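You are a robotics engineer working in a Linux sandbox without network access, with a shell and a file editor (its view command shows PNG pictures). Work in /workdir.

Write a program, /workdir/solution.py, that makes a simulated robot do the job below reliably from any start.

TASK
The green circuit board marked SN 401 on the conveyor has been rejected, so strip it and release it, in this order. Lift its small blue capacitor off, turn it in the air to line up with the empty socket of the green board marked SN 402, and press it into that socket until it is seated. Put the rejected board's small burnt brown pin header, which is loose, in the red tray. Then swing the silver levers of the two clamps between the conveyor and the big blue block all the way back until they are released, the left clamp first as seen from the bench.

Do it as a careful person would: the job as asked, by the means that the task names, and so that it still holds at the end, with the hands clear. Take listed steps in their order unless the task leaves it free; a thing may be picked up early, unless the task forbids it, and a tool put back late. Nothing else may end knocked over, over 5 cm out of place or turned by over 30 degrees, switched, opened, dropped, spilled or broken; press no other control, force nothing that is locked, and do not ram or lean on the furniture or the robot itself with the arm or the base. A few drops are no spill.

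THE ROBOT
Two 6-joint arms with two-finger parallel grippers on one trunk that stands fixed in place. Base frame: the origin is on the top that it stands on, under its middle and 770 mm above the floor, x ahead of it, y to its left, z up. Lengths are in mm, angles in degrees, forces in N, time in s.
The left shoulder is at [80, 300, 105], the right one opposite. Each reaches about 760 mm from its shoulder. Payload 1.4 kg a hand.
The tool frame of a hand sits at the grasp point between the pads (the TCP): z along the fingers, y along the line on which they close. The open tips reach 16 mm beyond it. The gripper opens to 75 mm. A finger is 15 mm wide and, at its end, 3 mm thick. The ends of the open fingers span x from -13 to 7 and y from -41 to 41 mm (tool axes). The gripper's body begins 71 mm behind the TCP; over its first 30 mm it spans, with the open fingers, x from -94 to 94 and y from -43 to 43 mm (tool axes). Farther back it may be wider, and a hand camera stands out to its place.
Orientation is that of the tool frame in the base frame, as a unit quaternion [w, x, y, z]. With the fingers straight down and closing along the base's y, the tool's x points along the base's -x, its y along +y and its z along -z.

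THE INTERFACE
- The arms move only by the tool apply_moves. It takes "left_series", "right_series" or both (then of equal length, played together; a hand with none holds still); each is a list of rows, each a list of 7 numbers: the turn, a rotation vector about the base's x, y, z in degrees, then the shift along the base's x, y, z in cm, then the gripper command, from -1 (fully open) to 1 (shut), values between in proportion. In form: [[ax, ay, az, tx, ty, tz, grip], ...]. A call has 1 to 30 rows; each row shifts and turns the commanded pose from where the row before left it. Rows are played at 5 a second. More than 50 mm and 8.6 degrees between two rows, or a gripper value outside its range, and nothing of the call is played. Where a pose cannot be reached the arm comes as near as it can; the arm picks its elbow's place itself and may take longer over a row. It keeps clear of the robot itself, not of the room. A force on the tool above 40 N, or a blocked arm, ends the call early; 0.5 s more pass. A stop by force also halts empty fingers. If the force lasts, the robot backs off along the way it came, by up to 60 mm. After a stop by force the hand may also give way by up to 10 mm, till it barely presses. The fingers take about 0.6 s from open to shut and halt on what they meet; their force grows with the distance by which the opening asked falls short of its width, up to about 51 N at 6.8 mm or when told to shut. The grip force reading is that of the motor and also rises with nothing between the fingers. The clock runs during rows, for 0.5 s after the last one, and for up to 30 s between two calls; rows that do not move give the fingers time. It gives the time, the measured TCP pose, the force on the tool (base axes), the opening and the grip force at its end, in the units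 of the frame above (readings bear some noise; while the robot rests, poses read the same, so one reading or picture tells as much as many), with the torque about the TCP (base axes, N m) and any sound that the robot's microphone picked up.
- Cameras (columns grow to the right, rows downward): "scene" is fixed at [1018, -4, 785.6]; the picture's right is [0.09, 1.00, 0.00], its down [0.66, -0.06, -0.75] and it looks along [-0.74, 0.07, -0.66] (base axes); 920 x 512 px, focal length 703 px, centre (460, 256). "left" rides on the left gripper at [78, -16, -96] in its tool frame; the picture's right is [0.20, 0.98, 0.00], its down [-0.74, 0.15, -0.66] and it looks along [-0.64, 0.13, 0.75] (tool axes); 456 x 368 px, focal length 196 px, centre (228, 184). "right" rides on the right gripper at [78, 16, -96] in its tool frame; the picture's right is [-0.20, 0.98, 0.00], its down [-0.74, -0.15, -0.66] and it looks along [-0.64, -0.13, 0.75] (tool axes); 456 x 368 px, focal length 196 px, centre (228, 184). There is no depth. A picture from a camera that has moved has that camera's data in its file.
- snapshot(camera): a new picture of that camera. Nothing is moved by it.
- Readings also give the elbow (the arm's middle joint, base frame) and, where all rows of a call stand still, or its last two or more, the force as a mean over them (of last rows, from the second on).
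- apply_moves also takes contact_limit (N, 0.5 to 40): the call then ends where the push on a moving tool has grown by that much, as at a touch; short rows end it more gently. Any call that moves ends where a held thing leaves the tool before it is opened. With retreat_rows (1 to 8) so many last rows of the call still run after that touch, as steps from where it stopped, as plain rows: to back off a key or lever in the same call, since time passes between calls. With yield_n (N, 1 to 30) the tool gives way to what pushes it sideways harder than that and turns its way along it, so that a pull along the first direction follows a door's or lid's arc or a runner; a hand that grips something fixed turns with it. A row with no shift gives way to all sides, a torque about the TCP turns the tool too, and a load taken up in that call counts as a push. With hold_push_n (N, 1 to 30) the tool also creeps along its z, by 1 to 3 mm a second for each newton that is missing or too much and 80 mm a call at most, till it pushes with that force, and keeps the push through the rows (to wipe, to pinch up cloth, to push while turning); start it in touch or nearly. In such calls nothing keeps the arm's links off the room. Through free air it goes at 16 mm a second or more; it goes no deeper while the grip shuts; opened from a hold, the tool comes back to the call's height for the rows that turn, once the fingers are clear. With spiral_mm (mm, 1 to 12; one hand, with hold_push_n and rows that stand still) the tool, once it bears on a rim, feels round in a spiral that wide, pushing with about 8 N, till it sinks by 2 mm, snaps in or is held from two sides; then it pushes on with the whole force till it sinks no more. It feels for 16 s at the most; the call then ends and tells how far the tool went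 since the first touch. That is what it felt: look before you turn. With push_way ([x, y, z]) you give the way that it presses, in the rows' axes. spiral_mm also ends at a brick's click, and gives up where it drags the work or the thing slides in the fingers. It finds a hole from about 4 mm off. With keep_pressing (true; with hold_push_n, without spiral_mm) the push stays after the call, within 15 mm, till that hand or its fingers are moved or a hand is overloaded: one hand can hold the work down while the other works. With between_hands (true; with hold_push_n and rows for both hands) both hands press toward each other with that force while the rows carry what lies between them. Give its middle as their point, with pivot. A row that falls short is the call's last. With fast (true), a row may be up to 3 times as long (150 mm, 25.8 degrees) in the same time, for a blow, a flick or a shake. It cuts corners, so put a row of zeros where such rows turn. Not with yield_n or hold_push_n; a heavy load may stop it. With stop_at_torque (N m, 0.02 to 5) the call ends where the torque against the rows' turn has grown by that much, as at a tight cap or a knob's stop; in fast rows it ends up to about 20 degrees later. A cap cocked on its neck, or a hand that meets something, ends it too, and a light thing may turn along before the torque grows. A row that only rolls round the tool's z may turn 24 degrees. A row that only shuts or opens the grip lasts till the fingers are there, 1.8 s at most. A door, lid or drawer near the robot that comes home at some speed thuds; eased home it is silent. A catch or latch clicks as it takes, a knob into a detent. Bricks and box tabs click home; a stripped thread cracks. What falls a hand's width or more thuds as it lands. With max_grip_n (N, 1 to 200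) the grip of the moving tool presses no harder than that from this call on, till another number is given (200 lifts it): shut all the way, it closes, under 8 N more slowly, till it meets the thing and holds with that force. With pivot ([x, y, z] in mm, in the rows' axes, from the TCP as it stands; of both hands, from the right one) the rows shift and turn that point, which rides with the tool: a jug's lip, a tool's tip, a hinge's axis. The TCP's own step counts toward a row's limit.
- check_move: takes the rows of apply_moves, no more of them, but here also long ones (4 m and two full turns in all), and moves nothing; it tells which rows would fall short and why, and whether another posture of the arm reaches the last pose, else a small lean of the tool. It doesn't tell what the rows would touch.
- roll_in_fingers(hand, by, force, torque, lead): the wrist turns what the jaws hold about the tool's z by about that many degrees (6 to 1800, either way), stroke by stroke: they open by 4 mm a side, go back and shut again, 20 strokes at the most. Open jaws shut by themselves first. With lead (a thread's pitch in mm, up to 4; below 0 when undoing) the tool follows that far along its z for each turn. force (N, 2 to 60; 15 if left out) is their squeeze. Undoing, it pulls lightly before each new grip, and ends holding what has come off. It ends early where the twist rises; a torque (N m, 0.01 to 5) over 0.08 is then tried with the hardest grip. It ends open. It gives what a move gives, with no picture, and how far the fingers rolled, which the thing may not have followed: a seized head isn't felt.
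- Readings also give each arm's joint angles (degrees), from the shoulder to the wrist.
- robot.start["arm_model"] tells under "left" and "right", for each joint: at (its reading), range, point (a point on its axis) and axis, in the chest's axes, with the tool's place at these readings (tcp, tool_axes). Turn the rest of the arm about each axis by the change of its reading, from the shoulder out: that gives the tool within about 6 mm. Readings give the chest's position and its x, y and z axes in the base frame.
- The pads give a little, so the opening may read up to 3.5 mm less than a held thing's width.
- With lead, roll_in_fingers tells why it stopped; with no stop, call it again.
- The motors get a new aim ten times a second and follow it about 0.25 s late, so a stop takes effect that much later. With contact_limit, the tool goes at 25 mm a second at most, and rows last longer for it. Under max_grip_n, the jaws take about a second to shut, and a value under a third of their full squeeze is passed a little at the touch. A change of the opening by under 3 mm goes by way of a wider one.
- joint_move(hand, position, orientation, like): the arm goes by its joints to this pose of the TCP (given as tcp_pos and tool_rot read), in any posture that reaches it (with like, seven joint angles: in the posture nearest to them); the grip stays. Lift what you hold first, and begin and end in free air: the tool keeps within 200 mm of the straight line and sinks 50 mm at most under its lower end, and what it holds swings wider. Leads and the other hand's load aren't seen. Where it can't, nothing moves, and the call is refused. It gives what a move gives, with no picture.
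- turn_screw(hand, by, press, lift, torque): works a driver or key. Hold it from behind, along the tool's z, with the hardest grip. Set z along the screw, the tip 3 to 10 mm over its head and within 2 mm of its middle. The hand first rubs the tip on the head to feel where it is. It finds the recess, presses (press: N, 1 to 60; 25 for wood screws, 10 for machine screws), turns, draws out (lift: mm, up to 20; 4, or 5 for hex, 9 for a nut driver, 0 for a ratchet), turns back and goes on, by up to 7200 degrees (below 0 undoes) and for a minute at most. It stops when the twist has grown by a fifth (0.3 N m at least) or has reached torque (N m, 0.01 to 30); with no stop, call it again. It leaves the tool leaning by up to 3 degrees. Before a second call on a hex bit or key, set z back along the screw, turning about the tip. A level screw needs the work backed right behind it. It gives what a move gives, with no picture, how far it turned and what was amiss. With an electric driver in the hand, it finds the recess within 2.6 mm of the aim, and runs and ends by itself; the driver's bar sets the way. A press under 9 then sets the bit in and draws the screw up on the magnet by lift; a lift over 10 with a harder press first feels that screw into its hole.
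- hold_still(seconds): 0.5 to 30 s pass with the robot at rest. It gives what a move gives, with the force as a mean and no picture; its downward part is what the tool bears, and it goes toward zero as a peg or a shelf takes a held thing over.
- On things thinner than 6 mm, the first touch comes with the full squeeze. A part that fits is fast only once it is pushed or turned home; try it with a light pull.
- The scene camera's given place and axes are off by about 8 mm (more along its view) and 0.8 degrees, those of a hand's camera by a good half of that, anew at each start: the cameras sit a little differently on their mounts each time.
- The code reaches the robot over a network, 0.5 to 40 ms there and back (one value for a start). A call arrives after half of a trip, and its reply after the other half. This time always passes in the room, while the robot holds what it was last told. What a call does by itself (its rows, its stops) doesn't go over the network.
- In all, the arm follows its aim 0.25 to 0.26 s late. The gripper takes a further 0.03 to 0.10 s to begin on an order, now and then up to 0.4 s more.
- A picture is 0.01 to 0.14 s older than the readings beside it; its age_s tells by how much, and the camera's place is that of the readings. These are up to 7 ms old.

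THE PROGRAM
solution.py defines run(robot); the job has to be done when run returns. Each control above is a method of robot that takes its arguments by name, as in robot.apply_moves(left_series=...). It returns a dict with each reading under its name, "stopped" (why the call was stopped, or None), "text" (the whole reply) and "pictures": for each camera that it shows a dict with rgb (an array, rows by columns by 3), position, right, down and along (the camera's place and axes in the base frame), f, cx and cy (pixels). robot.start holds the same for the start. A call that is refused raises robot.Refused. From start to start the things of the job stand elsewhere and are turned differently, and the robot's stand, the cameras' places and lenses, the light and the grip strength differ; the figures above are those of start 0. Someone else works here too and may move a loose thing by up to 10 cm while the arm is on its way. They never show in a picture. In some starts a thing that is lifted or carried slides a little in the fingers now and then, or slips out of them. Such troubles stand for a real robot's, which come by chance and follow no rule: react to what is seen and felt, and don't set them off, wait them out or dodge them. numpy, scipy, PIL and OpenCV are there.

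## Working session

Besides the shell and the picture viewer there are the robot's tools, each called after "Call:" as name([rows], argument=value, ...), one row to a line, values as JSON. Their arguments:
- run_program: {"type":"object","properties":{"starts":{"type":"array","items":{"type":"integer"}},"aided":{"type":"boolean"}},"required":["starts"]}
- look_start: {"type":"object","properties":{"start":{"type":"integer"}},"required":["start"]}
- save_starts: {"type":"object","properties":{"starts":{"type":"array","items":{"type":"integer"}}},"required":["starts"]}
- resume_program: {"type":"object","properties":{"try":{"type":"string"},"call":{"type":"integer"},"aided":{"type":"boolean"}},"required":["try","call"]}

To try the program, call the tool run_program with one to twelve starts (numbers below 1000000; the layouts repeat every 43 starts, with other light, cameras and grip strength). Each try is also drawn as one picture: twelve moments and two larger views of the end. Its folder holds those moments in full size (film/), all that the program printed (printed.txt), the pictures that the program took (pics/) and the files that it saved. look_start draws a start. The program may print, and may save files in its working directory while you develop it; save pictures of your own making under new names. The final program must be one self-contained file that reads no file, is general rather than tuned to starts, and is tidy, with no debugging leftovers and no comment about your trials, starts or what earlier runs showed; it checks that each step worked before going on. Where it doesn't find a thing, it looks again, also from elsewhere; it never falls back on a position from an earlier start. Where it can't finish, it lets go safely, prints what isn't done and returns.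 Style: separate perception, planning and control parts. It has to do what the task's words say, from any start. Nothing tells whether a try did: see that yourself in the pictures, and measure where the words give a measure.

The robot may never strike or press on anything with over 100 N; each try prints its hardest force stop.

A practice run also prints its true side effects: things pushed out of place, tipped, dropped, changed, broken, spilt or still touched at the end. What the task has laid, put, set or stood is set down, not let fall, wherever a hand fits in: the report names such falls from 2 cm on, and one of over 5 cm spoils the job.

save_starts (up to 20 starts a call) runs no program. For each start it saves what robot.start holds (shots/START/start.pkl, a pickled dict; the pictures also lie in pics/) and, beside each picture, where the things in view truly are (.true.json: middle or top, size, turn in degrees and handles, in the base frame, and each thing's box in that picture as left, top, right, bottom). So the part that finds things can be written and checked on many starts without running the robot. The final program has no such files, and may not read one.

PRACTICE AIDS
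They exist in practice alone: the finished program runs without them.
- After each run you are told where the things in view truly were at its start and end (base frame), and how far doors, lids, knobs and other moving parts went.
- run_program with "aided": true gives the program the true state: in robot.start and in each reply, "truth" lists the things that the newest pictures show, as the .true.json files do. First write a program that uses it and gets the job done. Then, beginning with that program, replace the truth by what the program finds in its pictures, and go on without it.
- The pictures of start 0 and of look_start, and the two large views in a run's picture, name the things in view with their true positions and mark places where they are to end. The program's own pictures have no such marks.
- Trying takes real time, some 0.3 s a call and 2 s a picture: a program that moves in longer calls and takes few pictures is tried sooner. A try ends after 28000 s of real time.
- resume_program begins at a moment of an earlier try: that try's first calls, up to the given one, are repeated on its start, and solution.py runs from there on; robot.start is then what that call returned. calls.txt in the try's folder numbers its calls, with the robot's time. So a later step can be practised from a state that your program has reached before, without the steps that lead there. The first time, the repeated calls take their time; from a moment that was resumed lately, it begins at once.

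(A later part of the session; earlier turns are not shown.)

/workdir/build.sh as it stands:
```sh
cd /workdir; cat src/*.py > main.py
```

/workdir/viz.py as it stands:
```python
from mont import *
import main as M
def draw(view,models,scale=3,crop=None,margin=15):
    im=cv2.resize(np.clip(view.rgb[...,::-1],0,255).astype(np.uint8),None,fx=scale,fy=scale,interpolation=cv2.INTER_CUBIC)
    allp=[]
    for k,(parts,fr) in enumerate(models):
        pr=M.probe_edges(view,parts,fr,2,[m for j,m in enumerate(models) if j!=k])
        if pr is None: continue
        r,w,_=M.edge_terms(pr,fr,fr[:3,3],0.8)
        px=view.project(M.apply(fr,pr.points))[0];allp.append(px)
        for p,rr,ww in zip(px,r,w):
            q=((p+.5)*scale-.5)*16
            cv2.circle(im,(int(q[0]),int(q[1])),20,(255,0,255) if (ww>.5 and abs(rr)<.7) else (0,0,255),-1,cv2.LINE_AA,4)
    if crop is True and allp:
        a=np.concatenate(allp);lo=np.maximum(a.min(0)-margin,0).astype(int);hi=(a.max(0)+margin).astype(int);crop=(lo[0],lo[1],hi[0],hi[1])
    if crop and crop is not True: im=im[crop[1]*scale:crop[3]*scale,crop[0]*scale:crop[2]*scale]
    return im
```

```bash
cd /workdir && cat src/k_chain.py src/l_room.py src/m_plans.py
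```

```text
# ======================================================================================
# Planning
# ======================================================================================

SIDES = ("left", "right")


def tool_axes(heading, tilt, roll=0.0):
    """Fingers that lean forward from straight down; at no roll the camera is underneath."""
    return Rotation.from_euler("ZYZ", [heading, 180 - tilt, roll], degrees=True).as_matrix()


class Chain:
    """An arm's six joints: heading, shoulder, elbow, wrist pitch, wrist sway and roll."""

    AXES = np.array([[0, 0, 1], [0, 1, 0], [0, 1, 0], [0, 1, 0], [1, 0, 0], [0, 0, 1]], float)
    BENDS = (15.0, 150.0)

    def __init__(self, model, chest):
        moving = [k for k, (low, high) in enumerate(model["range"]) if high > low]
        points = np.array(model["point"])[moving] + chest
        axes = np.array(model["axis"])[moving]
        tool = pose(np.add(model["tcp"], chest),
                    Rotation.from_matrix(np.transpose(model["tool_axes"])).as_matrix())
        wrist = points[5] + axes[5] * np.dot(points[4] - points[5], axes[5])
        self.foot = np.r_[points[0, :2], points[1, 2]]
        self.hand = apply(inverse(tool), wrist)
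        self.links = np.linalg.norm(np.diff([self.foot, *points[1:4], wrist], axis=0), axis=1)
        joints = self.joints_for(tool)
        signs = np.sign(np.einsum("kij,kj,ki->k", self.frames(joints)[:6, :3, :3], self.AXES, axes))
        spans = np.array(model["range"])[moving] - np.array(model["at"])[moving, None]
        self.limits = np.sort(joints[:, None] + signs[:, None] * spans, axis=1)
        self.limits[2] = self.BENDS
        self.caution = 0.0

    def frames(self, joints):
        """The frame after each joint, and the tool's; for one posture or an array of them."""
        joints = np.asarray(joints, float)
        steps = np.tile(np.eye(4), joints.shape[:-1] + (7, 1, 1))
        steps[..., :6, :3, :3] = turn((joints[..., None] * self.AXES).reshape(-1, 3)).reshape(
            joints.shape + (3, 3))
        steps[..., 0, :3, 3] = self.foot
        steps[..., 1, 0, 3] = self.links[0]
        steps[..., 2:5, 2, 3] = self.links[1:]
        steps[..., 6, :3, 3] = -self.hand
        for k in range(1, 7):
            steps[..., k, :, :] = steps[..., k - 1, :, :] @ steps[..., k, :, :]
        return steps

    def tool(self, joints):
        return self.frames(joints)[..., 6, :, :]

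    def joints_for(self, tools):
        """The posture, elbow up, for one or more tool poses; stretched out where they are too far."""
        tools = np.asarray(tools)
        x, y, z = np.moveaxis(tools[..., :3, :3] @ self.hand + tools[..., :3, 3] - self.foot, -1, 0)
        heading = np.arctan2(y, x)
        cos, sin = np.cos(heading)[..., None], np.sin(heading)[..., None]
        ahead = cos * tools[..., 0, :3] + sin * tools[..., 1, :3]
        across = cos * tools[..., 1, :3] - sin * tools[..., 0, :3]
        pitch = np.arctan2(ahead[..., 2], tools[..., 2, 2]) % (2 * np.pi)
        sway = -np.arcsin(np.clip(across[..., 2], -1, 1))
        roll = np.arctan2(across[..., 0], across[..., 1])
        offset, upper, fore, last = self.links
        out, up = np.hypot(x, y) - offset - last * np.sin(pitch), z - last * np.cos(pitch)
        elbow = np.arccos(np.clip((out ** 2 + up ** 2 - upper ** 2 - fore ** 2) / (2 * upper * fore), -1, 1))
        shoulder = np.arctan2(out, up) - np.arctan2(fore * np.sin(elbow), upper + fore * np.cos(elbow))
        return np.degrees(np.stack([heading, shoulder, elbow, pitch - shoulder - elbow, sway, roll], -1))

    def slack(self, joints):
        """How far the nearest joint is from its end."""
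        return np.minimum(joints - self.limits[:, 0], self.limits[:, 1] - joints).min(-1)


# The furniture, in the station's frame.
FURNITURE = [
    CONVEYOR, Part((-105, -900, -400), (-82, 900, -12)),
    Part((245, -200, 0), (500, 250, 200)),
    Part((86, 46, 0), (128, 114, 36)), Part((86, -82, 0), (128, -13, 34)),
    Part((-570, 425, -160), (-220, 900, -10)), Part((-620, -900, -160), (-190, -505, -60))]
# Where furniture may stand as long as the station has not been found, in the base frame.
UNSEEN_FURNITURE = [Part((410, -900, 0), (900, 900, 215)), Part((-200, 340, 0), (410, 900, 150)),
                    Part((-200, -900, 0), (410, -380, 100))]
BENCH_AND_POLE = [block(0, 0, 3000, 3000, 100, foot=-100), block(0, 0, 36, 36, 1000), block(0, 0, 84, 84, 95)]
CLAMP_ARM = [Part((-4, -4, -8), (4, 52, 0)), Part((-17, 40, -45), (4, 55, 0))]
CLAMP_HANDLE = [Part((-4, -22, 0), (15, 4, 15))]
BULK = {
    REJECTED: BOARD[1:2], SPARE: BOARD[:2], CAPACITOR: CAPACITOR.parts[:1],
    HEADER: [block(0, 0, 18, 10, 11, foot=-2.5)],
    TRAY: [block(x, y, length, width, 32) for x, y, length, width in
           [(78, 0, 4, 110), (-78, 0, 4, 110), (0, 53, 160, 4), (0, -53, 160, 4)]]}

# Balls round an arm: (number of the joint frame, centre, radius). The tool's frame is number 6.
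ARM_BALLS = [(1, (0, 0, 130), 42), (2, (0, 0, 0), 48), (2, (-20, 0, 65), 45), (2, (-20, 0, 125), 42),
             (2, (-10, 0, 190), 42), (3, (0, 0, 0), 42), (3, (-40, 0, 74), 36), (4, (0, 0, 0), 36),
             (6, (-44, 0, -125), 34), (6, (-68, -22, -82), 30), (6, (-68, 22, -82), 30),
             (6, (-18, -22, -84), 28), (6, (-18, 22, -84), 28), (6, (-62, 0, -52), 20),
             (6, (10, 0, -118), 16), (6, (45, -10, -112), 14), (6, (85, -17, -103), 15)]
# The robot does not let a wrist or hand come nearer than this to an arm's foot.
KEEP_OUT = np.array([(0, 0, -85, 92), (0, 0, -45, 92), (0, 0, 0, 68)], float)


def obstacles(cell, without=None):
    """The boxes that an arm has to keep clear of, as (parts, pose)."""
    boxes = [(BENCH_AND_POLE, np.eye(4))]
    boxes += [(BULK[thing], place) for thing, place in cell.places.items() if thing is not without]
    if REJECTED not in cell.places:
        return boxes + [(UNSEEN_FURNITURE, np.eye(4))]
    boxes += [(CLAMP_ARM + CLAMP_HANDLE, cell.lever(clamp)) for clamp in PIVOTS if clamp != without]
    return boxes + [(FURNITURE, cell.station)]


class Body:
    """An arm with its fingers and its load, wrapped in balls."""

    def __init__(self, chain, side, opening, load=()):
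        self.chain = chain
        fingers = np.concatenate(finger_corners(opening))
        balls = [(number, np.multiply(centre, [1, 1 if side == "left" else -1, 1]), radius)
                 for number, centre, radius in ARM_BALLS] + [(6, point, 0) for point in (*fingers, *load)]
        self.numbers, self.centres, self.radii = (np.array(column) for column in zip(*balls))
        self.tips = np.r_[np.zeros(len(ARM_BALLS)), fingers[:, 2] >= 0, np.ones(len(load))] > 0

    def centres_in(self, postures):
        frames = self.chain.frames(postures)[..., self.numbers, :3, :]
        return np.einsum("...kij,kj->...ki", frames[..., :3], self.centres) + frames[..., 3]

    def balls(self, posture):
        """The balls that the other arm has to keep out of."""
        arm = np.c_[self.centres_in(posture), self.radii + 15][:len(ARM_BALLS)]
        return np.r_[arm, KEEP_OUT + [*self.chain.foot, -20]]


def joint_distance(first, second):
    return np.linalg.norm((first - second) * [1, 1, 0.8, 0.5, 0.4, 0.3], axis=-1)


class Space:
    """The free space of one arm among boxes and the balls of the other arm.

    With an allowance, less room than usual counts as enough.
    """

    def __init__(self, body, boxes, balls, allowance=0.0):
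        self.body, self.chain, self.allowance = body, body.chain, allowance
        pairs = [(part, frame) for parts, frame in boxes for part in parts]
        self.into = inverse([frame @ pose(np.add(part.low, part.high) / 2) for part, frame in pairs])
        self.halves = np.array([np.subtract(part.high, part.low) / 2 for part, _ in pairs])
        self.balls = balls

    def clearance(self, postures, touching=False):
        """The least gap in each posture. When `touching`, the tips and the load may graze a floor."""
        centres = self.body.centres_in(np.atleast_2d(postures))
        grazing = self.body.tips & touching
        centres[:, grazing, 2] += 5
        gaps = np.full(centres.shape[:2], np.inf)
        for into, half in zip(self.into, self.halves):
            beyond = np.abs(apply(into, centres)) - half
            gaps = np.minimum(gaps, np.linalg.norm(np.maximum(beyond, 0), axis=-1) + np.minimum(beyond.max(-1), 0))
        for ball in self.balls + [0, 0, 0, self.chain.caution]:
            gaps = np.minimum(gaps, np.linalg.norm(centres - ball[:3], axis=-1) - ball[3])
        for ball in KEEP_OUT + [*self.chain.foot, self.chain.caution]:
            away = np.linalg.norm(centres - ball[:3], axis=-1) - ball[3]
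            gaps = np.where(self.body.numbers > 2, np.minimum(gaps, away), gaps)
        gaps -= self.body.radii
        return np.where(grazing & (gaps > 0), np.inf, gaps).min(-1)

    def ease(self, tools, margin=12.0, touching=True):
        """For each series of tool poses, how well the arm can take them all: 1 with room to spare."""
        postures = self.chain.joints_for(tools)
        ease = np.minimum(self.chain.slack(postures).min(-1) / 10, 1)
        for index in range(postures.shape[1]):
            open_to = ease > -self.allowance
            if open_to.any():
                ease[open_to] = np.minimum(ease[open_to], self.clearance(postures[open_to, index], touching) / margin)
        return ease + self.allowance

    def route(self, start, goal, margin=25.0):
        """Postures from start to goal between which the joints can move evenly, or None."""
        ends = np.array([start, goal])
        allowed = np.minimum(self.clearance(ends) - 3, margin)

        def free(first, second):
            postures = np.linspace(first, second, 2 + int(joint_distance(first, second) / 2.5))
            needed = np.min(allowed + 1.5 * joint_distance(postures[:, None], ends), 1)
            return np.all(self.clearance(postures) >= np.minimum(needed, margin))

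        if free(start, goal):
            return [start, goal]
        chance = np.random.default_rng(0)
        for count, spread in ((40, 12), (100, 25), (250, 45)):
            vias = start + (goal - start) * np.clip(chance.uniform(-0.3, 1.3, (count, 1)), 0, 1)
            vias += chance.normal(0, spread, (count, 6))
            vias = vias[(self.chain.slack(vias) > 6) & (self.clearance(vias) > margin)]
            firsts = [via for via in vias if free(start, via)]
            lasts = [via for via in vias if free(via, goal)]
            ways = sorted((np.array([start, first, last, goal]) for first in firsts for last in lasts),
                          key=lambda way: joint_distance(way[1:], way[:-1]).sum())
            for way in ways[:200]:
                if free(way[1], way[2]):
                    return list(way)
        return None


FEASIBLE, MOST_ALLOWANCE = 0.3, 0.8
Grasp = namedtuple("Grasp", "tool width cost")
Lookout = namedtuple("Lookout", "tool merit")


def best_of(ease, costs):
    """The index of the feasible choice whose ease most outweighs its cost, or None."""
    if len(ease) == 0 or ease.max() < FEASIBLE:
        return None
    return int(np.argmax(np.where(ease < FEASIBLE, -np.inf, ease - costs)))


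def approach(tools):
    """For one or more tool poses: hovering behind and above, close above, and the pose itself."""
    series = np.stack([tools] * 3, -3)
    series[..., 0, :2, 3] -= 40 * tools[..., :2, 2]
    series[..., :2, 2, 3] += [40, 16]
    return series


def plan_lookout(space, target, distance, lean=0.0, aside=0.0):
    """A tool pose from which the hand's camera sees a place, at about a wanted distance and lean."""
    outward = bearing(target - space.chain.foot)
    choices = np.array(list(itertools.product(range(0, 71, 5), range(-60, 61, 20), (0.75, 1, 1.25, 1.5, 1.8))))
    tools = np.array([pose(target, tool_axes(outward + swing, tilt)) @ pose([-25, 0, -distance * scale])
                      for tilt, swing, scale in choices])
    costs = np.abs(choices - [lean, aside, 1]) @ [1 / 150, 1 / 200, 0.4] + np.maximum(choices[:, 0] - 45, 0) / 50
    ease = space.ease(tools[:, None], 40, False) - 0.3
    best = best_of(ease, costs)
    return Lookout(None, -np.inf) if best is None else Lookout(tools[best], ease[best] - costs[best])


def grasps_for(thing, roll):
    """Ways to take a small part from above, in its levelled frame: across its width or length, at any lean."""
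    length, width, _ = np.ptp(apply(rolled(roll), thing.corners), axis=0)
    floor, side_cost, end_cost = (-3.0, 0.3, 0.0) if thing is HEADER else (-3.5, 0.5, 0.0) if roll else (-1.0, 0.0, 0.25)
    grasps = []
    for heading, tilt in itertools.product(range(0, 360, 90), range(-40 if roll else -10, 67, 2)):
        axes = tool_axes(heading, tilt)
        pad, lowest = axes @ [1, 0, 9], min((axes @ [x, 0, 16])[2] for x in (-5, 7))
        span, cost = (length, end_cost) if heading % 180 else (width, side_cost)
        grasps.append(Grasp(pose([-pad[0], -pad[1], floor - lowest], axes), span, cost + abs(tilt - 20) / 120))
    return grasps


def opening_for(width):
    return min(width + 10 + 0.7 * width, FULL_OPENING)


def free_spots(cell):
    """Places on the bench where a small part can be set down and taken again."""
    spots = np.array([(x, y, 0) for x in range(150, 400, 35) for y in range(-315, 316, 35)], float)
    free = apply(inverse(cell.station), spots)[:, 0] < BENCH_EDGE - 45
    for thing in (SPARE, TRAY):
        beyond = np.abs(apply(inverse(cell.places[thing]), spots)[:, :2]) - thing.parts[0].high[:2]
        free &= beyond.max(1) > 50
    return spots[free]


def resting(thing, roll, pitch=0.0):
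    """A part's pose when it is rolled and pitched by some angles and touches the level zero."""
    lean = pose(rotation=turn([0, pitch, 0])) @ rolled(roll)
    return raised(lean, 0.3 - apply(lean, thing.corners)[:, 2].min())


def righting_targets(cell, origin):
    """Poses on the bench from which a toppled capacitor comes to rest a quarter turn nearer to upright."""
    roll = roll_of(origin)
    turns = [(sign * angle, (90 - angle) / 50) for angle in (90, 78, 66)
             for sign in ((1, -1) if abs(roll) == 180 else (-np.sign(roll),))]
    spots = sorted(free_spots(cell), key=lambda spot: np.linalg.norm(spot - origin[:3, 3]))[:40:2]
    choices = list(itertools.product(enumerate(spots), range(0, 360, 30), turns))
    targets = [flat_pose(spot, yaw) @ resting(CAPACITOR, roll + angle) for (_, spot), yaw, (angle, _) in choices]
    return np.reshape(targets, (-1, 4, 4)), np.array([rank / 100 + cost for (rank, _), _, (_, cost) in choices])


def targets_for(thing, cell, origin):
    """The poses in which a small part may be left next, and what each costs."""
    if roll_of(origin):
        return righting_targets(cell, origin)
    if thing is CAPACITOR:
        choices = list(itertools.product((0, 180), (0, -3, 3)))
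        targets = [cell.places[SPARE] @ SEAT @ pose(rotation=turn([0, 0, yaw]) @ turn([0, pitch, 0]))
                   for yaw, pitch in choices]
        return np.array(targets), np.array([abs(pitch) / 8 for _, pitch in choices])
    choices = list(itertools.product((-45, 0, 45), (-20, 0, 20), range(0, 360, 30), (0, -25, 25)))
    stances = {roll: resting(thing, roll) for roll in (0, -25, 25)}
    targets = [cell.places[TRAY] @ flat_pose([x, y, TRAY_FLOOR + 3.8], yaw) @ stances[roll]
               for x, y, yaw, roll in choices]
    return np.array(targets), np.array([abs(x) / 250 + abs(y) / 120 + abs(roll) / 200 for x, y, _, roll in choices])


def plan_placing(space, held, targets, costs):
    """At which target to leave a held part, and how easy that is; None if none can be reached."""
    tools = targets @ inverse(held)
    ease = space.ease(approach(tools))
    best = best_of(ease, costs + np.degrees(np.arccos(-tools[:, 2, 2])) / 200)
    return (None, 0.0) if best is None else (best, max(ease[best] - costs[best] / 2, FEASIBLE))


def entry_way(seat, end, side):
    """The poses, in the frame of SN 402, by which the capacitor enters the socket one corner first.

    It hovers aslant, comes closer, dips that corner in well clear of the walls, slides it into the
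    socket's corner, sinks to the floor, and is levelled there.
    """
    corner = np.array([25 * end, 9.5 * side, 0])
    aslant = pose(corner, turn([-15 * side, 6 * end, 0])) @ pose(-corner) @ levelled(seat)
    stages = [(-5, -2.5, 26), (-5, -2.5, 11), (-5, -2.5, 3.3), (4, 3.5, 3.3), (4.5, 4.5, 0.5), (5, 5, -1.5)]
    return np.array([pose(np.multiply(stage, [end, side, 1])) @ stance
                     for stage, stance in zip(stages, [aslant] * 5 + [seat])])


def plan_entry(space, board, seat, held):
    """The way into the socket that is easiest for the arm, or None."""
    ways = np.array([entry_way(seat, end, side) for end, side in itertools.product((-1, 1), repeat=2)])
    tools = board @ ways[:, :4] @ inverse(held)
    best = best_of(space.ease(tools) + FEASIBLE, np.degrees(np.arccos(-tools[:, 0, 2, 2])) / 200)
    return None if best is None else ways[best]


def stops_for(thing, cell, origin):
    """The poses on the bench in which a part may wait for a new grasp, and what each costs.

    It is best set down level and already lined up with its target.
    """
    home, roll = cell.places[SPARE if thing is CAPACITOR else TRAY], roll_of(origin)
    leans = [(resting(thing, roll + across, along), abs(across) / 50 + abs(along) / 25)
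             for across, along in ((0, 0), (0, 9), (0, -9), (15, 0), (-15, 0))]
    choices = list(itertools.product(free_spots(cell), range(0, 360, 30), leans))
    stops = [flat_pose(spot, yaw_of(home) + angle) @ stance for spot, angle, (stance, _) in choices]
    costs = [abs(wrap(angle, 180)) / 100 + np.linalg.norm(spot - home[:3, 3]) / 1500 + cost
             for spot, angle, (_, cost) in choices]
    return np.reshape(stops, (-1, 4, 4)), np.array(costs)


def plan_picks(space_for, sides, thing, cell, destinations):
    """The grasps that lift a part and let the same hand leave it at one of some destinations.

    They are given as (merit, side, grasp), the best first.
    """
    place = cell.places[thing]
    targets, costs = destinations(thing, cell, place)
    grasps, picks = grasps_for(thing, roll_of(place)), []
    for side, width in itertools.product(sides, {grasp.width for grasp in grasps}):
        space = space_for(side, opening_for(width), thing)
        fitting = [grasp for grasp in grasps if grasp.width == width]
        eases = space.ease(approach(levelled(place) @ np.array([grasp.tool for grasp in fitting])))
        for ease, grasp in sorted(zip(eases, fitting), key=lambda pair: pair[1].cost - pair[0]):
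            if ease < FEASIBLE or (picks and ease - grasp.cost < max(pick[0] for pick in picks) + 0.03):
                continue
            held = inverse(levelled(place) @ grasp.tool) @ place
            ease = min(ease, plan_placing(space, held, targets, costs)[1])
            if ease >= FEASIBLE:
                picks.append((ease - grasp.cost, side, grasp))
    return sorted(picks, key=lambda pick: -pick[0])


def plan_stopover(space_for, side, load, cell):
    """A pose on the bench that the holding hand reaches, if possible one from which the target can be reached."""
    thing, held, width, origin, _ = load
    stops, costs = stops_for(thing, cell, origin)
    ease = space_for(side, opening_for(width), thing).ease(approach(stops @ inverse(held)))
    trial, best, best_merit = copy.copy(cell), None, -np.inf
    for index in [index for index in np.argsort(costs - ease) if ease[index] >= FEASIBLE][:40]:
        if best_merit > min(0.7, ease[index] - costs[index]):
            break
        trial.places = {**cell.places, thing: levelled(stops[index]) @ rolled(roll_of(origin))}
        onward = plan_picks(space_for, SIDES, thing, trial, targets_for)
        merit = min(ease[index] - costs[index], onward[0][0] if onward else -2)
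        if merit > best_merit:
            best, best_merit = stops[index], merit
    return best


def plan_press(space, top):
    """A pose in which the shut fingers bear on a point, under the wrist so that it does not give."""
    outward = bearing(top - space.chain.foot)
    choices = list(itertools.product((10, 20, 0), range(-90, 91, 30)))
    tools = np.array([pose(top, tool_axes(outward + swing, tilt)) @ pose([-5, 0, -16]) for tilt, swing in choices])
    best = best_of(space.ease(approach(tools)), np.array([abs(tilt - 10) / 40 + abs(swing) / 400 for tilt, swing in choices]))
    return None if best is None else tools[best]


LEVER_OPENING = 20.0


def lever_grip(lever, heading, tilt):
    """The tool pose that holds a lever's rod flat between the pads."""
    rod, along = lever[:3, :3] @ ROD, tool_axes(heading, tilt)[:, 2]
    across = unit(np.cross(rod, along))
    axes = np.c_[np.cross(across, along), across, along]
    return pose(lever[:3, 3] + 20.5 * rod, axes) @ pose([-1, 0, -8])


def lever_approach(grip):
    return np.array([raised(grip @ pose([0, 0, -back]), up) for back, up in ((60, 25), (25, 10), (0, 0))])


def pull_direction(cell, clamp):
    """The way in which a lever's end comes up against its stop."""
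    return unit(np.cross(cell.lever(clamp, 0)[:3, :3] @ ROD, [0, 0, 1]))


Swing = namedtuple("Swing", "side headings tilt")


def swing_grips(swing, cell, clamp, angles):
    """The tool poses that take a lever through some angles."""
    headings = np.interp(angles, (0, CLAMPED), swing.headings)
    return [lever_grip(cell.lever(clamp, angle), heading, swing.tilt) for angle, heading in zip(angles, headings)]


def plan_swing(space_for, cell, clamp, favoured):
    """The hand, and its lean and headings, that swing a lever all the way back most easily."""
    angles = np.linspace(cell.swings[clamp], 0, 5)
    choices = list(itertools.product((-15, 0, 15, 30), (-15, 0, 15), range(40, 85, 2)))
    swings, eases, costs = [], [], []
    for side in SIDES:

        def ease(series, opening, angle):
            return space_for(side, opening, clamp, [(CLAMP_ARM, cell.lever(clamp, angle))]).ease(np.array(series))

        outward = bearing(cell.lever(clamp)[:3, 3] - space_for(side, 0).chain.foot)
        own = [Swing(side, (outward + last, outward + first), tilt) for first, last, tilt in choices]
        grips = np.array([swing_grips(swing, cell, clamp, angles) for swing in own])
        stages = [ease(grips[:, k, None], 7, angle) for k, angle in enumerate(angles)]
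        stages += [ease([lever_approach(grip) for grip in grips[:, k]], LEVER_OPENING, angles[k]) for k in (0, -1)]
        stages += [ease(pose(18 * pull_direction(cell, clamp)) @ grips[:, -1:], 7, 0)]
        swings += own
        eases += list(np.min(stages, 0))
        costs += [(abs(first) + abs(last)) / 300 + tilt / 100 - 0.3 * (side == favoured)
                  for first, last, tilt in choices]
    best = best_of(np.array(eases), np.array(costs))
    return None if best is None else swings[best]
```

```bash
cd /workdir && cat src/p_hand.py src/q_rig.py; cat harness.py; cat g.sh; cat t41.py; cat show.py
```

```text
# ======================================================================================
# Control
# ======================================================================================


class Trouble(Exception):
    """A step did not go as planned."""


class NoPlan(Trouble):
    """No way was found that leaves the usual room to spare."""


class Dropped(Trouble):
    """A part has left the fingers, at some pose of the tool."""

    def __init__(self, thing, tool):
        super().__init__(f"{thing.name} has left the fingers")
        self.position = tool[:3, 3]


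Sighting = namedtuple("Sighting", "motors board height visit")
Load = namedtuple("Load", "thing held width origin misses", defaults=[0])


class Hand:
    """An arm, steered in true coordinates: the motors' readings plus the errors it has learnt."""

    def __init__(self, robot, side):
        self.robot, self.side = robot, side
        self.motors = Chain(robot.start["arm_model"][side], np.array(robot.start["chest position"]))
        self.chain = copy.copy(self.motors)
        self.errors = np.zeros(9)
        self.sightings = []
        self.load = None
        self.prepared = False
        self.outward = 1 if side == "left" else -1
        self.rest = np.array([65.0 * self.outward, -20, 85, 70, 0, 0])
        self.note(robot.start)
        self.aim = self.reading
        self.home = self.posture
        self.grip = -1.0
        self.given_mount = inverse(self.reading) @ View(robot.start["pictures"][side]).camera
        self.mount = self.given_mount

    def note(self, reply):
        rotation = Rotation.from_quat(np.roll(reply[f"{self.side}_tool_rot"], -1)).as_matrix()
        self.reading = pose(reply[f"{self.side}_tcp_pos"], rotation)
        self.force = np.array(reply[f"{self.side}_ft_force"])
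        self.opening = reply[f"{self.side}_gripper_width"]

    @property
    def posture(self):
        return self.motors.joints_for(self.reading) + self.errors[:6]

    @property
    def aimed_posture(self):
        return self.motors.joints_for(self.aim) + self.errors[:6]

    @property
    def tool(self):
        return self.chain.tool(self.posture)

    @property
    def goal(self):
        """The true pose that the tool was last told to take."""
        return self.chain.tool(self.aimed_posture)

    @property
    def load_corners(self):
        return [apply(self.load.held, self.load.thing.corners)] if self.load else []

    @property
    def body(self):
        return Body(self.chain, self.side, self.opening, *self.load_corners)

    def grips(self, width):
        return -4 < self.opening - width < 2.5

    def play(self, postures):
        """Run through postures, one row each."""
        targets = self.motors.tool(np.array(postures) - self.errors[:6])
        for first in range(0, len(targets), 30):
            batch = [self.aim, *targets[first:first + 30]]
            rows = [[*turn_of(after @ inverse(before)).tolist(), *((after - before)[:3, 3] / 10).tolist(), self.grip]
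                    for before, after in zip(batch, batch[1:])]
            try:
                reply = self.robot.apply_moves(**{f"{self.side}_series": rows})
            except self.robot.Refused as refusal:
                raise Trouble(f"a move was refused: {refusal}") from refusal
            self.note(reply)
            fell_short = "out of reach" in reply["text"]
            self.aim = self.reading if reply["stopped"] or fell_short else batch[-1]
            if self.load and (self.opening < self.load.width / 2 or "left the tool" in reply["text"]):
                lost, self.load = self.load.thing, None
                raise Dropped(lost, self.tool)
            if fell_short and "would meet" in reply["text"]:
                self.chain.caution += 6
                raise Trouble(f"the {self.side} arm came too near the robot")
            if reply["stopped"]:
                raise Trouble(f"the {self.side} arm was stopped: {reply['stopped']}")

    def follow(self, way, speed):
        """Go along a way of postures, easing in and out; speed is that of the tool in mm/s."""
        dense = np.concatenate([np.linspace(a, b, 12, endpoint=False) for a, b in zip(way, way[1:])] + [way[-1:]])
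        tools = self.chain.tool(dense)
        shifts = np.linalg.norm(np.diff(tools[:, :3, 3], axis=0), axis=1)
        turns = Rotation.from_matrix(tools[1:, :3, :3] @ tools[:-1, :3, :3].transpose(0, 2, 1))
        lengths = np.r_[0, np.cumsum(np.maximum(shifts, 5.5 * np.degrees(turns.magnitude())) + 1e-6)]
        count = int(lengths[-1] / (speed / 5)) + 1
        pace = np.ones(count) if count < 2 else np.r_[0.3, 0.7, np.ones(count - 1), 0.7, 0.3]
        stations = np.cumsum(pace) / pace.sum() * lengths[-1]
        self.play(np.array([np.interp(stations, lengths, joint) for joint in dense.T]).T)

    def glide(self, *targets, speed=60.0):
        """Move the tool in straight lines through some poses."""
        poses = [self.goal, *targets]
        way = self.chain.joints_for([blend(first, second, share) for first, second in zip(poses, poses[1:])
                                     for share in np.linspace(0, 1, 6)[1:]])
        if self.chain.slack(way).min() < -12:
            raise Trouble(f"the {self.side} arm does not reach there")
        self.follow([self.aimed_posture, *way], speed)

    def nudge(self, shift, speed=30.0):
        self.glide(pose(shift) @ self.goal, speed=speed)

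    def settle(self, target, tolerance, tries=4):
        """Glide to a pose and then make up for what the joints' friction leaves of the way."""
        self.glide(target, speed=30)
        for _ in range(tries):
            error = (target - self.tool)[:3, 3]
            if np.linalg.norm(error * [1, 1, 0.5]) < tolerance:
                break
            self.nudge(0.7 * np.clip(error, -4, 4))
        if np.linalg.norm((target - self.tool)[:3, 3]) > 7:
            raise Trouble(f"the {self.side} hand does not get where it should")

    def pull(self, direction, force, distance):
        """Go on in steps, for a distance at most, until something holds the tool back with a force."""
        for _ in range(int(distance / 3)):
            self.nudge(3 * direction)
            if -self.force @ direction > force or np.linalg.norm(self.force) > force + 6:
                break

    def relax(self):
        """Take most of the strain out of the joints."""
        self.nudge(0.7 * (self.tool - self.goal)[:3, 3])

    def set_opening(self, opening):
        self.grip = float(1 - 2 * opening / FULL_OPENING)
        self.play([self.aimed_posture])

    def look(self):
        """A view from the hand's camera, placed as well as is known, with the gripper masked."""
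        view = View(self.robot.snapshot(camera=self.side)["pictures"][self.side])
        self.reading = view.camera @ inverse(self.given_mount)
        view.camera = self.tool @ self.mount
        mask_gripper(view, self.tool, self.opening, self.load_corners)
        return view

    def learn(self, board, height, visit):
        """Refit the arm's errors to a new sighting of a level board of known height.

        Sightings of one visit show the board at one place. Gives the shift of what was just seen.
        """
        before = self.tool
        self.sightings.append(Sighting(self.posture - self.errors[:6], inverse(before) @ board, height, visit))
        motors, boards, heights, visits = (np.array(column) for column in zip(*self.sightings))
        same = (visits[:, None] == visits) / np.sum(visits[:, None] == visits, 1, keepdims=True)
        weights = np.where(visits == visit, 1.0, 0.4)[:, None]

        def misfit(errors):
            seen = pose(errors[6:]) @ self.motors.tool(motors + errors[:6]) @ boards
            level = np.c_[seen[:, 2, 3] - heights, 110 * seen[:, :2, 2]]
            places = np.c_[seen[:, :2, 3], 110 * seen[:, :2, 0]]
            astray = (self.motors.tool(self.home + errors[:6]) - self.motors.tool(self.home))[:3, 3] + errors[6:]
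            return np.r_[(weights * np.c_[level, places - same @ places]).ravel(),
                         errors[:6] / [0.7, 1, 1.2, 2, 2.5, 2.5], astray / 3]

        self.errors = least_squares(misfit, self.errors, loss="soft_l1", f_scale=2).x
        self.chain.foot = self.motors.foot + self.errors[6:]
        self.chain.limits = self.motors.limits + self.errors[:6, None]
        return self.tool @ inverse(before)


class Rig:
    """Both arms and the cameras: gets about the cell, one arm at a time, and finds things in it."""

    def __init__(self, robot):
        self.robot = robot
        self.hands = {side: Hand(robot, side) for side in SIDES}
        self.active = self.hands["left"]
        self.cell = Cell()
        self.visits = {REJECTED: 0, SPARE: 1}
        self.allowance = 0.0

    def other(self, hand):
        return self.hands["right" if hand.side == "left" else "left"]

    def space_for(self, side, opening, without=None, extra=()):
        """The space of an empty hand while the other arm rests."""
        hand = self.hands[side]
        other = self.other(hand)
        return Space(Body(hand.chain, side, opening), obstacles(self.cell, without) + list(extra),
                     other.body.balls(other.rest), self.allowance)

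    def space_of(self, hand, other_posture=None):
        """The space of a hand as it is now, while the other arm rests or stands in some posture."""
        other = self.other(hand)
        return Space(hand.body, obstacles(self.cell, hand.load and hand.load.thing),
                     other.body.balls(other.rest if other_posture is None else other_posture))

    def go_to(self, hand, posture):
        if joint_distance(hand.aimed_posture, posture) > 0.1:
            way = self.space_of(hand, self.other(hand).posture).route(hand.aimed_posture, posture)
            if way is None:
                raise Trouble(f"the {hand.side} arm has no free way")
            hand.follow(way, 150.0 if hand.load else 200.0)

    def travel(self, hand, tool):
        self.park(self.other(hand))
        self.active = hand
        self.go_to(hand, hand.chain.joints_for(tool))

    def park(self, hand):
        if joint_distance(hand.aimed_posture, hand.rest) > 8:
            self.go_to(hand, hand.rest)

    def scene_view(self):
        """A view from the scene camera, with the arms out of the way."""
        for hand in self.hands.values():
            self.park(hand)
        return View(self.robot.snapshot(camera="scene")["pictures"]["scene"])

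    def overview(self, *things):
        """Look for things with the scene camera. Gives those that were found."""
        return self.cell.read_overview(self.scene_view(), things)

    def overview_lever(self, clamp):
        """Read a lever's swing with the scene camera. Tells whether that shows it."""
        view = self.scene_view()
        return bool(self.cell.read_overview(view, [REJECTED])) and self.cell.read_swing(view, clamp)

    def survey(self):
        """Clear the view and find the boards and the tray."""
        self.cell.read_overview(View(self.robot.start["pictures"]["scene"]), [REJECTED])
        found = self.overview(REJECTED, SPARE, TRAY, CAPACITOR)
        for thing in (REJECTED, SPARE, TRAY):
            if thing not in found:
                self.locate(thing)

    def prepare(self, hand):
        """Once for each hand: find how its camera sits, and learn its errors from a board."""
        if hand.prepared:
            return
        hand.set_opening(FULL_OPENING)
        views = []
        for x, y, heading in ((200, 140, -60), (260, 200, -20), (170, 60, -80), (230, 330, 20)):
            tool = pose([x, y * hand.outward, 90], tool_axes(heading * hand.outward, -5))
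            if self.space_of(hand).ease(tool[None, None], 40, False)[0] > 0.7:
                self.travel(hand, tool)
                views.append(hand.look())
                views[-1].camera, views[-1].usable[:] = hand.given_mount, 1
                fit = fit_fingers(views, hand.side)
                if fit.support > 0.75:
                    break
        if not views or fit.support < 0.5:
            raise Trouble(f"the {hand.side} camera does not make out its fingers")
        hand.mount, hand.prepared = inverse(fit.pose) @ hand.given_mount, True
        if SPARE in self.cell.places:
            for distance, lean in ((110, 0), (80, 40)):
                self.visit(hand, SPARE, self.cell.places[SPARE][:3, 3], distance, lean)
            tray = self.cell.places.get(TRAY)
            if tray is not None and np.linalg.norm((tray - self.cell.places[SPARE])[:3, 3]) < 280:
                self.visit(hand, TRAY, tray[:3, 3], 160)

    def register(self, hand, view, board, near, radius):
        """Find a board in a hand's view, and correct the arm and the view by it."""
        place = self.cell.find_board(view, board, near, hand.tool[:3, 3], radius)
        if place is None:
            return False
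        if board is SPARE and apart(place, self.cell.places.get(board, place)) > 20:
            self.end_visit(board)
        shift = hand.learn(place, CONVEYOR_HEIGHT if board is REJECTED else BOARD_THICKNESS, self.visits[board])
        view.camera = shift @ view.camera
        self.cell.put(board, shift @ place)
        return True

    def end_visit(self, board):
        """Note that a board may have moved, so that its old sightings do not count as its place."""
        self.visits[board] = max(self.visits.values()) + 1

    def observe(self, hand, thing, near, radius=0):
        """Look for a thing from where a hand is. Gives the view if it shows the thing."""
        view = hand.look()
        if thing in (REJECTED, SPARE):
            return view if self.register(hand, view, thing, near, radius) else None
        board = REJECTED if near[2] > CONVEYOR_HEIGHT / 2 else SPARE
        if board in self.cell.places:
            middle = self.cell.places[board][:3, 3]
            if np.linalg.norm(middle - near) < 200:
                leeway = 0 if self.cell.bearer(near) is not board else 120 if board is SPARE else 40
                self.register(hand, view, board, middle, leeway)
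        place = self.cell.find_loose(view, thing, near, max(radius, 40))
        if place is None:
            return None
        self.cell.put(thing, place if radius else steadied(view, self.cell.places[thing], place))
        return view

    def visit(self, hand, thing, near, distance, lean=0, aside=0):
        """Look for a thing from a good viewpoint on a place, if the hand has one."""
        tool = plan_lookout(self.space_of(hand), near, distance, lean, aside).tool
        if tool is None:
            return None
        self.travel(hand, tool)
        return self.observe(hand, thing, near, 180)

    def places_to_search(self, thing):
        """Where to look for a thing, from how far, and from how far aside: the likeliest first."""
        places = self.cell.places
        if thing in places:
            yield places[thing][:3, 3], 160 if thing is TRAY else 110, 0
            yield places[thing][:3, 3], 170, -40
        if thing in (CAPACITOR, HEADER):
            yield places[REJECTED][:3, 3], 110, 20
        if self.overview(thing):
            yield places[thing][:3, 3], 130, 0
            yield places[thing][:3, 3], 130, 40
        if thing is not REJECTED:
            for y, x in itertools.product((150, 0, -150, -300, 300, 450, -450), (300, 150)):
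                yield np.array([x, y, 0.0]), 150, 0
        if thing not in (SPARE, TRAY):
            for y in (100, -50, 250, -200):
                yield np.array([540, y, CONVEYOR_HEIGHT]), 140, 0

    def locate(self, thing, hand=None):
        """Find a thing with the camera of the given hand, or of any. Gives the hand that saw it."""
        for near, distance, aside in self.places_to_search(thing):
            merits = {seeker: plan_lookout(self.space_for(seeker.side, FULL_OPENING), near, distance, 0, aside).merit
                      + 0.1 * (seeker is self.active) + 0.2 * seeker.prepared
                      for seeker in ([hand] if hand else self.hands.values())}
            seeker = max(merits, key=merits.get)
            if merits[seeker] > -np.inf:
                self.prepare(seeker)
                if self.visit(seeker, thing, near, distance, 0, aside):
                    return seeker
        raise Trouble(f"{thing.name} was not found")
"""dev only: wraps main.py, logs views/truth/events"""
import sys,os,pickle,time,functools,traceback
sys.path.insert(0,'/workdir')
import numpy as np
import main as M
np.set_printoptions(precision=1,suppress=True,linewidth=200)
LOG=[];EV=open('events.txt','w');S=dict(t=0,truth=None,job=None,depth=0)
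def ev(*a): print('%5.1f'%S['t'],' '*S['depth'],*a,file=EV,flush=True)
def things(r):
    t=r.get('truth')
    if t is None: return None
    return t['things'] if isinstance(t,dict) else t
import json
DROP=json.load(open('/workdir/drops.json')).get(os.getcwd().split('start')[-1],[])
_ji=M.Job.__init__
def ji(s,r): _ji(s,r);S['job']=s
M.Job.__init__=ji
class Proxy:
    def __init__(s,r): s.r=r;s.start=r.start;s.Refused=r.Refused
    def apply_moves(s,**k):
        r=s.r.apply_moves(**k);S['t']=r.get('time',S['t'])
        h=S['job'] and S['job'].rig.active
        if DROP and h and h.load and h.load.thing.name.endswith(DROP[0]) and eval(DROP[1],dict(p=np.array(r[h.side+'_tcp_pos']),np=np)):
            DROP.clear();ev('EMULATED SLIP');key=h.side+'_series'
            s.r.apply_moves(**{key:[[0]*6+[-1]]});r=s.r.apply_moves(**{key:[[0]*6+[1]]*5})
        for key in r:
            if 'sound' in key and r[key]: ev('SOUND',r[key])
            if 'reach' in key or 'clear' in key: ev('NOTE',key,r[key])
        if r['stopped']: ev('STOP',r['stopped'])
        return r
    def snapshot(s,**k):
        r=s.r.snapshot(**k);S['truth']=things(r);return r
def short(a):
    if isinstance(a,M.Hand): return a.side[0]
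    if isinstance(a,M.Thing): return a.name.split()[-1]
    if isinstance(a,M.Grasp): return 'w%.0f t%.0f'%(a.width,np.degrees(np.arccos(-a.tool[2,2])))
    if isinstance(a,M.Swing): return '%s t%d %s'%(a.side,a.tilt,np.array(a.headings))
    if isinstance(a,np.ndarray) and a.shape==(4,4): return '%s/%.1f'%(a[:3,3],M.yaw_of(a))
    if isinstance(a,M.Fit): return 'fit %.2f n%d %s'%(a.support,a.count,short(a.pose) if a.pose is not None else None)
    if isinstance(a,M.View): return 'v%s'%getattr(a,'n','')
    if isinstance(a,list): return ','.join(short(x) for x in a)
    if callable(a): return ''
    return str(a)
def trace(cls,name,before=True,after=None):
    f=getattr(cls,name)
    @functools.wraps(f)
    def g(s,*a,**k):
        if before: ev(name,*[short(x) for x in a])
        S['depth']+=before
        try: r=f(s,*a,**k)
        except M.Trouble as t:
            if not getattr(t,'told',0): ev('TROUBLE',t);t.told=1
            raise
        finally: S['depth']-=before
        if after: after(s,r,*a)
        return r
    setattr(cls,name,g)
for n in 'pick deliver stop_over set_down insert press release swing_lever withdraw'.split(): trace(M.Job,n)
trace(M.Job,'measure_seat',True,lambda s,r,*a:ev('seat',r[:3,3],M.turn_of(r)))
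trace(M.Job,'let_go',False,lambda s,r,h:ev('let go',short(h.tool)))
trace(M.Job,'watch_load',False,lambda s,r,h,v,b:ev('held',short(S['held']),M.turn_of(h.load.held)))
trace(M.Job,'load_heights',False,lambda s,r,h:ev('ENDS',r,'lag',(h.tool-h.goal)[:3,3],h.force,true('blue capacitor'),true('board SN 402 socket')))
def true(n): return [(t.get('centre') or t.get('top'),t.get('yaw'),t.get('tilt')) for t in S['truth'] or [] if t['name']==n]
for n in 'locate prepare'.split(): trace(M.Rig,n)
trace(M.Rig,'overview',False,lambda s,r,*a:ev('overview',*[short(t)+short(s.cell.places[t]) for t in r]))
def seen(s,r,h,t,*a):
    ev('observe',short(t),'v%d'%(len(LOG)-1),short(s.cell.places[t]) if r else 'NOT SEEN');LOG[-1]['places']={k.name.split()[-1]:v for k,v in s.cell.places.items()}
trace(M.Rig,'observe',False,seen)
trace(M.Rig,'register',False,lambda s,r,h,v,b,*a:ev('  reg',short(b),r and '%.2f n%d'%(S['fit'].support,S['fit'].count),h.errors))
def lev(s,r,v,c,*a):
    ev('lever',c,short(v),r,'%.2f n%d'%(S['lev'].support,S['lev'].count),'%.1f'%s.swings[c],np.subtract(s.pivots[c],M.PIVOTS[c]),[t.get('now') for t in S['truth'] or [] if t['name']==c+' swing clamp']);LOG[-1]['places']={k.name.split()[-1]:v for k,v in s.places.items()}
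trace(M.Cell,'read_lever',False,lev);trace(M.Cell,'read_swing',False,lev)
trace(M.Hand,'settle',False,lambda s,r,t,*a:ev('settled',(s.tool-t)[:3,3]))
trace(M.Hand,'set_opening',False,lambda s,r,o:o==0 and ev('shut',s.opening))
def nudged(s,r,d,*a):
    if abs(d[2])>1.4 and not d[0]: ev('nudge %.1f'%d[2],(s.tool-s.goal)[:3,3],s.tool[:3,3],s.force)
    elif abs(d[2]+.4)<.1 and s.load: ev('slide',d[:2],'lag',(s.tool-s.goal)[:3,3],s.force)
    elif abs(np.linalg.norm(d)-3)<1e-6: ev('pull %.0f N lag %.1f'%(-s.force@d/3,(s.goal-s.tool)[:3,3]@d/3))
trace(M.Hand,'nudge',False,nudged)
def keep(name,key,cond=lambda *a:True):
    f=getattr(M,name)
    def g(*a,**k):
        r=f(*a,**k)
        if cond(*a): S[key]=r
        return r
    setattr(M,name,g)
keep('fit_held','held');keep('find_lever','lev');keep('fit_model','fit',lambda v,p,*a:p is M.BOARD);keep('search_board','fit')
ff=M.fit_fingers
def fit_fingers(*a): r=ff(*a);ev('mount',short(r));return r
M.fit_fingers=fit_fingers
def log(v,**k):
    v.n=len(LOG);LOG.append(dict(view=v,truth=S['truth'],t=S['t'],**k))
trace(M.Hand,'look',False,lambda s,v:log(v,hand=s,side=s.side,opening=s.opening,mount=s.mount,load=s.load and (s.load.thing.name,s.load.held)))
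trace(M.Rig,'scene_view',False,lambda s,v:log(v,side='scene'))
def run(robot):
    t=time.process_time()
    try: M.run(Proxy(robot))
    except Exception: print(traceback.format_exc()[-900:])
    finally:
        for e in LOG: e.pop('hand',0);e['view'].rgb=np.clip(e['view'].rgb,0,255).astype(np.uint8)
        pickle.dump(LOG,open('log.pkl','wb'));print('sim %.0fs cpu %.0fs views %d'%(S['t'],time.process_time()-t,len(LOG)))
# g.sh RUN [pattern]: digest of events
P=${2:-"ENDS|seat |TROUBLE|SLIP|pick|stop_over|set_down|NOTE|SOUND|STOP|insert|swing_lever"}
for d in runs/$1*; do echo "== $d"; grep -E "$P" $d/events.txt | tr -s ' ' | sed -e 's/\.0,/,/g' -e 's/\.0\]/]/g' -e 's/, None//' | cut -c1-190; done
"""regression of find_loose on logs: t41.py THING RUNS ; prints error vs truth (relative to nearest board)"""
from show import *
import re,time
np.set_printoptions(precision=1,suppress=True,linewidth=170)
name=sys.argv[1];th=TH[name];tn={'capacitor':'blue capacitor','header':'burnt pin header'}[name]
tot=0
for run in sys.argv[2:]:
  for d in sorted(glob.glob('runs/'+run+'*')):
    if not glob.glob(d+'/log.pkl'): continue
    L=loadlog(d[5:]);ev=open(d+'/events.txt').read();out=[]
    first=min([float(m) for m in re.findall(r'^ *([\d.]+) +shut',ev,re.M)] if name=='capacitor' else [float(m) for m in re.findall(r'^ *([\d.]+) +set_down . \[[^\]]*\]/[-\d.]+ tray',ev,re.M)] or [1e9])
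    known=None
    for m in re.finditer(r'observe %s v(\d+)'%name,ev):
        i=int(m.group(1));e=L[i];P=e['places'];v=e['view']
        c=M.Cell();c.places={TH[k]:p for k,p in P.items() if k!=name}
        if e['t']>=first: c.handled={th}
        T=[t for t in e['truth'] or [] if t['name']==tn]
        if not T: continue
        t=np.array(T[0].get('centre') or T[0].get('top'),float)
        B='401' if t[2]>100 else '402'
        if name in P: c.places[th]=P[name]
        if known is not None and t[2]>100 and np.linalg.norm(t-known[0])<1: c.places[th]=P['401']@known[1]
        t0=time.time();h=c.find_loose(v,th,P[name][:3,3] if name in P else t,100);tot+=time.time()-t0
        if h is None: out.append('%d:none'%i);continue
        if t[2]>100:
            known=(t,M.inverse(P['401'])@h);r=known[1][:3,3]-([0,0,17] if name=='capacitor' else [0,-29,2.5]);out.append('%d:%s'%(i,str(r).replace('  ',' ')))
        else: out.append('%d:z%.0f'%(i,h[2,3]-t[2]))
    print(d[5:],' '.join(out))
print(tot)
"""show.py RUN idx,idx [thing] : logged views with model overlays"""
from viz import *
import glob
def rundir(a):
    return sorted(glob.glob('runs/*'))[-1] if a=='-' else sorted(glob.glob('runs/*%s'%a))[-1]
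def loadlog(a):
    L=pickle.load(open(rundir(a)+'/log.pkl','rb'))
    for e in L: e['view'].rgb=e['view'].rgb.astype(np.float32)
    return L
TH={t.name.split()[-1]:t for t in (M.REJECTED,M.SPARE,M.TRAY,M.CAPACITOR,M.HEADER)}
if __name__=='__main__':
    L=loadlog(sys.argv[1]);ims=[];th=sys.argv[3] if len(sys.argv)>3 else None
    for i in map(int,sys.argv[2].split(',')):
        e=L[i];v=e['view'];P=e.get('places',{})
        if th in P:
            c=v.project(P[th][:3,3])[0].astype(int);r=30 if th=='header' else 60;k=180//r
            im=draw(v,[(TH[th].parts,P[th])],k,(max(c[0]-r,0),max(c[1]-r,0),c[0]+r,c[1]+r))[::-1,::-1]
        elif e['side']=='scene': im=cv2.resize(v.rgb[...,::-1].astype(np.uint8),None,fx=.5,fy=.5,interpolation=cv2.INTER_AREA)
        else: im=v.rgb[::-1,::-1,::-1].astype(np.uint8)
        ims.append(lab(im,i))
    cv2.imwrite('v/m.png',mont(ims,min(len(ims),4)))
```

```bash
cd /workdir && export OMP_NUM_THREADS=1 && sh build.sh && head -40 runs/031_start35/events.txt | cut -c1-170 && python show.py 031_start35 4,5,6,7 capacitor
```

```text
  8.2  overview 401[571.  -73.3 157. ]/-89.4 402[231.1 229.6   1.6]/-127.1 tray[ 233.3 -248.6    0. ]/150.0 capacitor[566.8 -66.  168. ]/132.2
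  8.2  locate capacitor
  8.2   prepare r
 18.9    mount fit 1.00 n84 [-9.8  0.5  3.9]/0.0
 22.1      reg 402 0.91 n375 [ 0.   0.8  0.9  3.   0.2 -0.1 15.7  0.7  3.5]
 22.1    observe 402 v2 [244.9 221.    1.7]/-128.4
 26.1      reg 402 0.88 n404 [-0.   0.6  0.7  3.6  0.3 -0.3 17.2  1.1  1.4]
 26.1    observe 402 v3 [246.9 219.2   1.7]/-128.5
 30.0     reg 401 0.73 n248 [ 0.   1.6  0.8  1.8  0.2 -1.  10.   1.5  9.3]
 30.0   observe capacitor v4 NOT SEEN
 30.0   prepare r
 32.1     reg 401 0.75 n249 [-0.   1.2  0.7  2.3 -0.1 -1.4 11.9  0.8  7.4]
 32.1   observe capacitor v5 [589.7 -72.8 168.4]/129.3
 32.1  pick r capacitor w48 t50
 35.2     reg 401 0.76 n339 [ 0.   0.9  0.2  3.2 -0.5 -1.8 13.6  0.1  3.7]
 35.2   observe capacitor v6 NOT SEEN
 35.2   TROUBLE the capacitor is not where it was
 35.2  locate capacitor
 35.2   prepare r
 37.3     reg 401 0.75 n301 [-0.   0.9  0.2  3.1 -0.5 -1.9 13.5  0.   4.2]
 37.3   observe capacitor v7 [588.9 -70.5 167.7]/130.2
 37.3  pick r capacitor w48 t50
 39.9     reg 401 0.76 n344 [ 0.   0.7  0.1  3.4 -0.5 -1.9 14.3  0.2  3. ]
 39.9   observe capacitor v8 [588.4 -72.8 169.1]/130.0
 42.1     reg 401 0.73 n387 [ 0.   0.6  0.2  3.5 -0.9 -2.4 15.2 -0.8  2.8]
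 42.1   observe capacitor v9 NOT SEEN
 44.8   settled [ 0.5 -0.2  0.4]
 46.2   shut 48.9
 46.2     reg 401 0.62 n325 [-0.   0.6  0.1  3.6 -1.1 -2.5 15.5 -1.2  2.9]
 46.2   observe capacitor v10 NOT SEEN
 48.5  deliver r
 48.5     reg 402 False [-0.   0.6  0.1  3.6 -1.1 -2.5 15.5 -1.2  2.9]
 48.5   observe 402 v11 NOT SEEN
 48.5   locate 402 r
 48.5    prepare r
 67.1      reg 402 0.92 n405 [ 0.   2.2 -0.2  2.4 -0.8 -2.1  8.5 -0.7 10.3]
 67.1    observe 402 v12 [237.7 227.1   3.3]/-126.3
 67.1   stop_over r
 67.1    set_down r [185.  105.   10.8]/-126.3
 76.2     let go [187.8 102.   27.8]/-36.1
```

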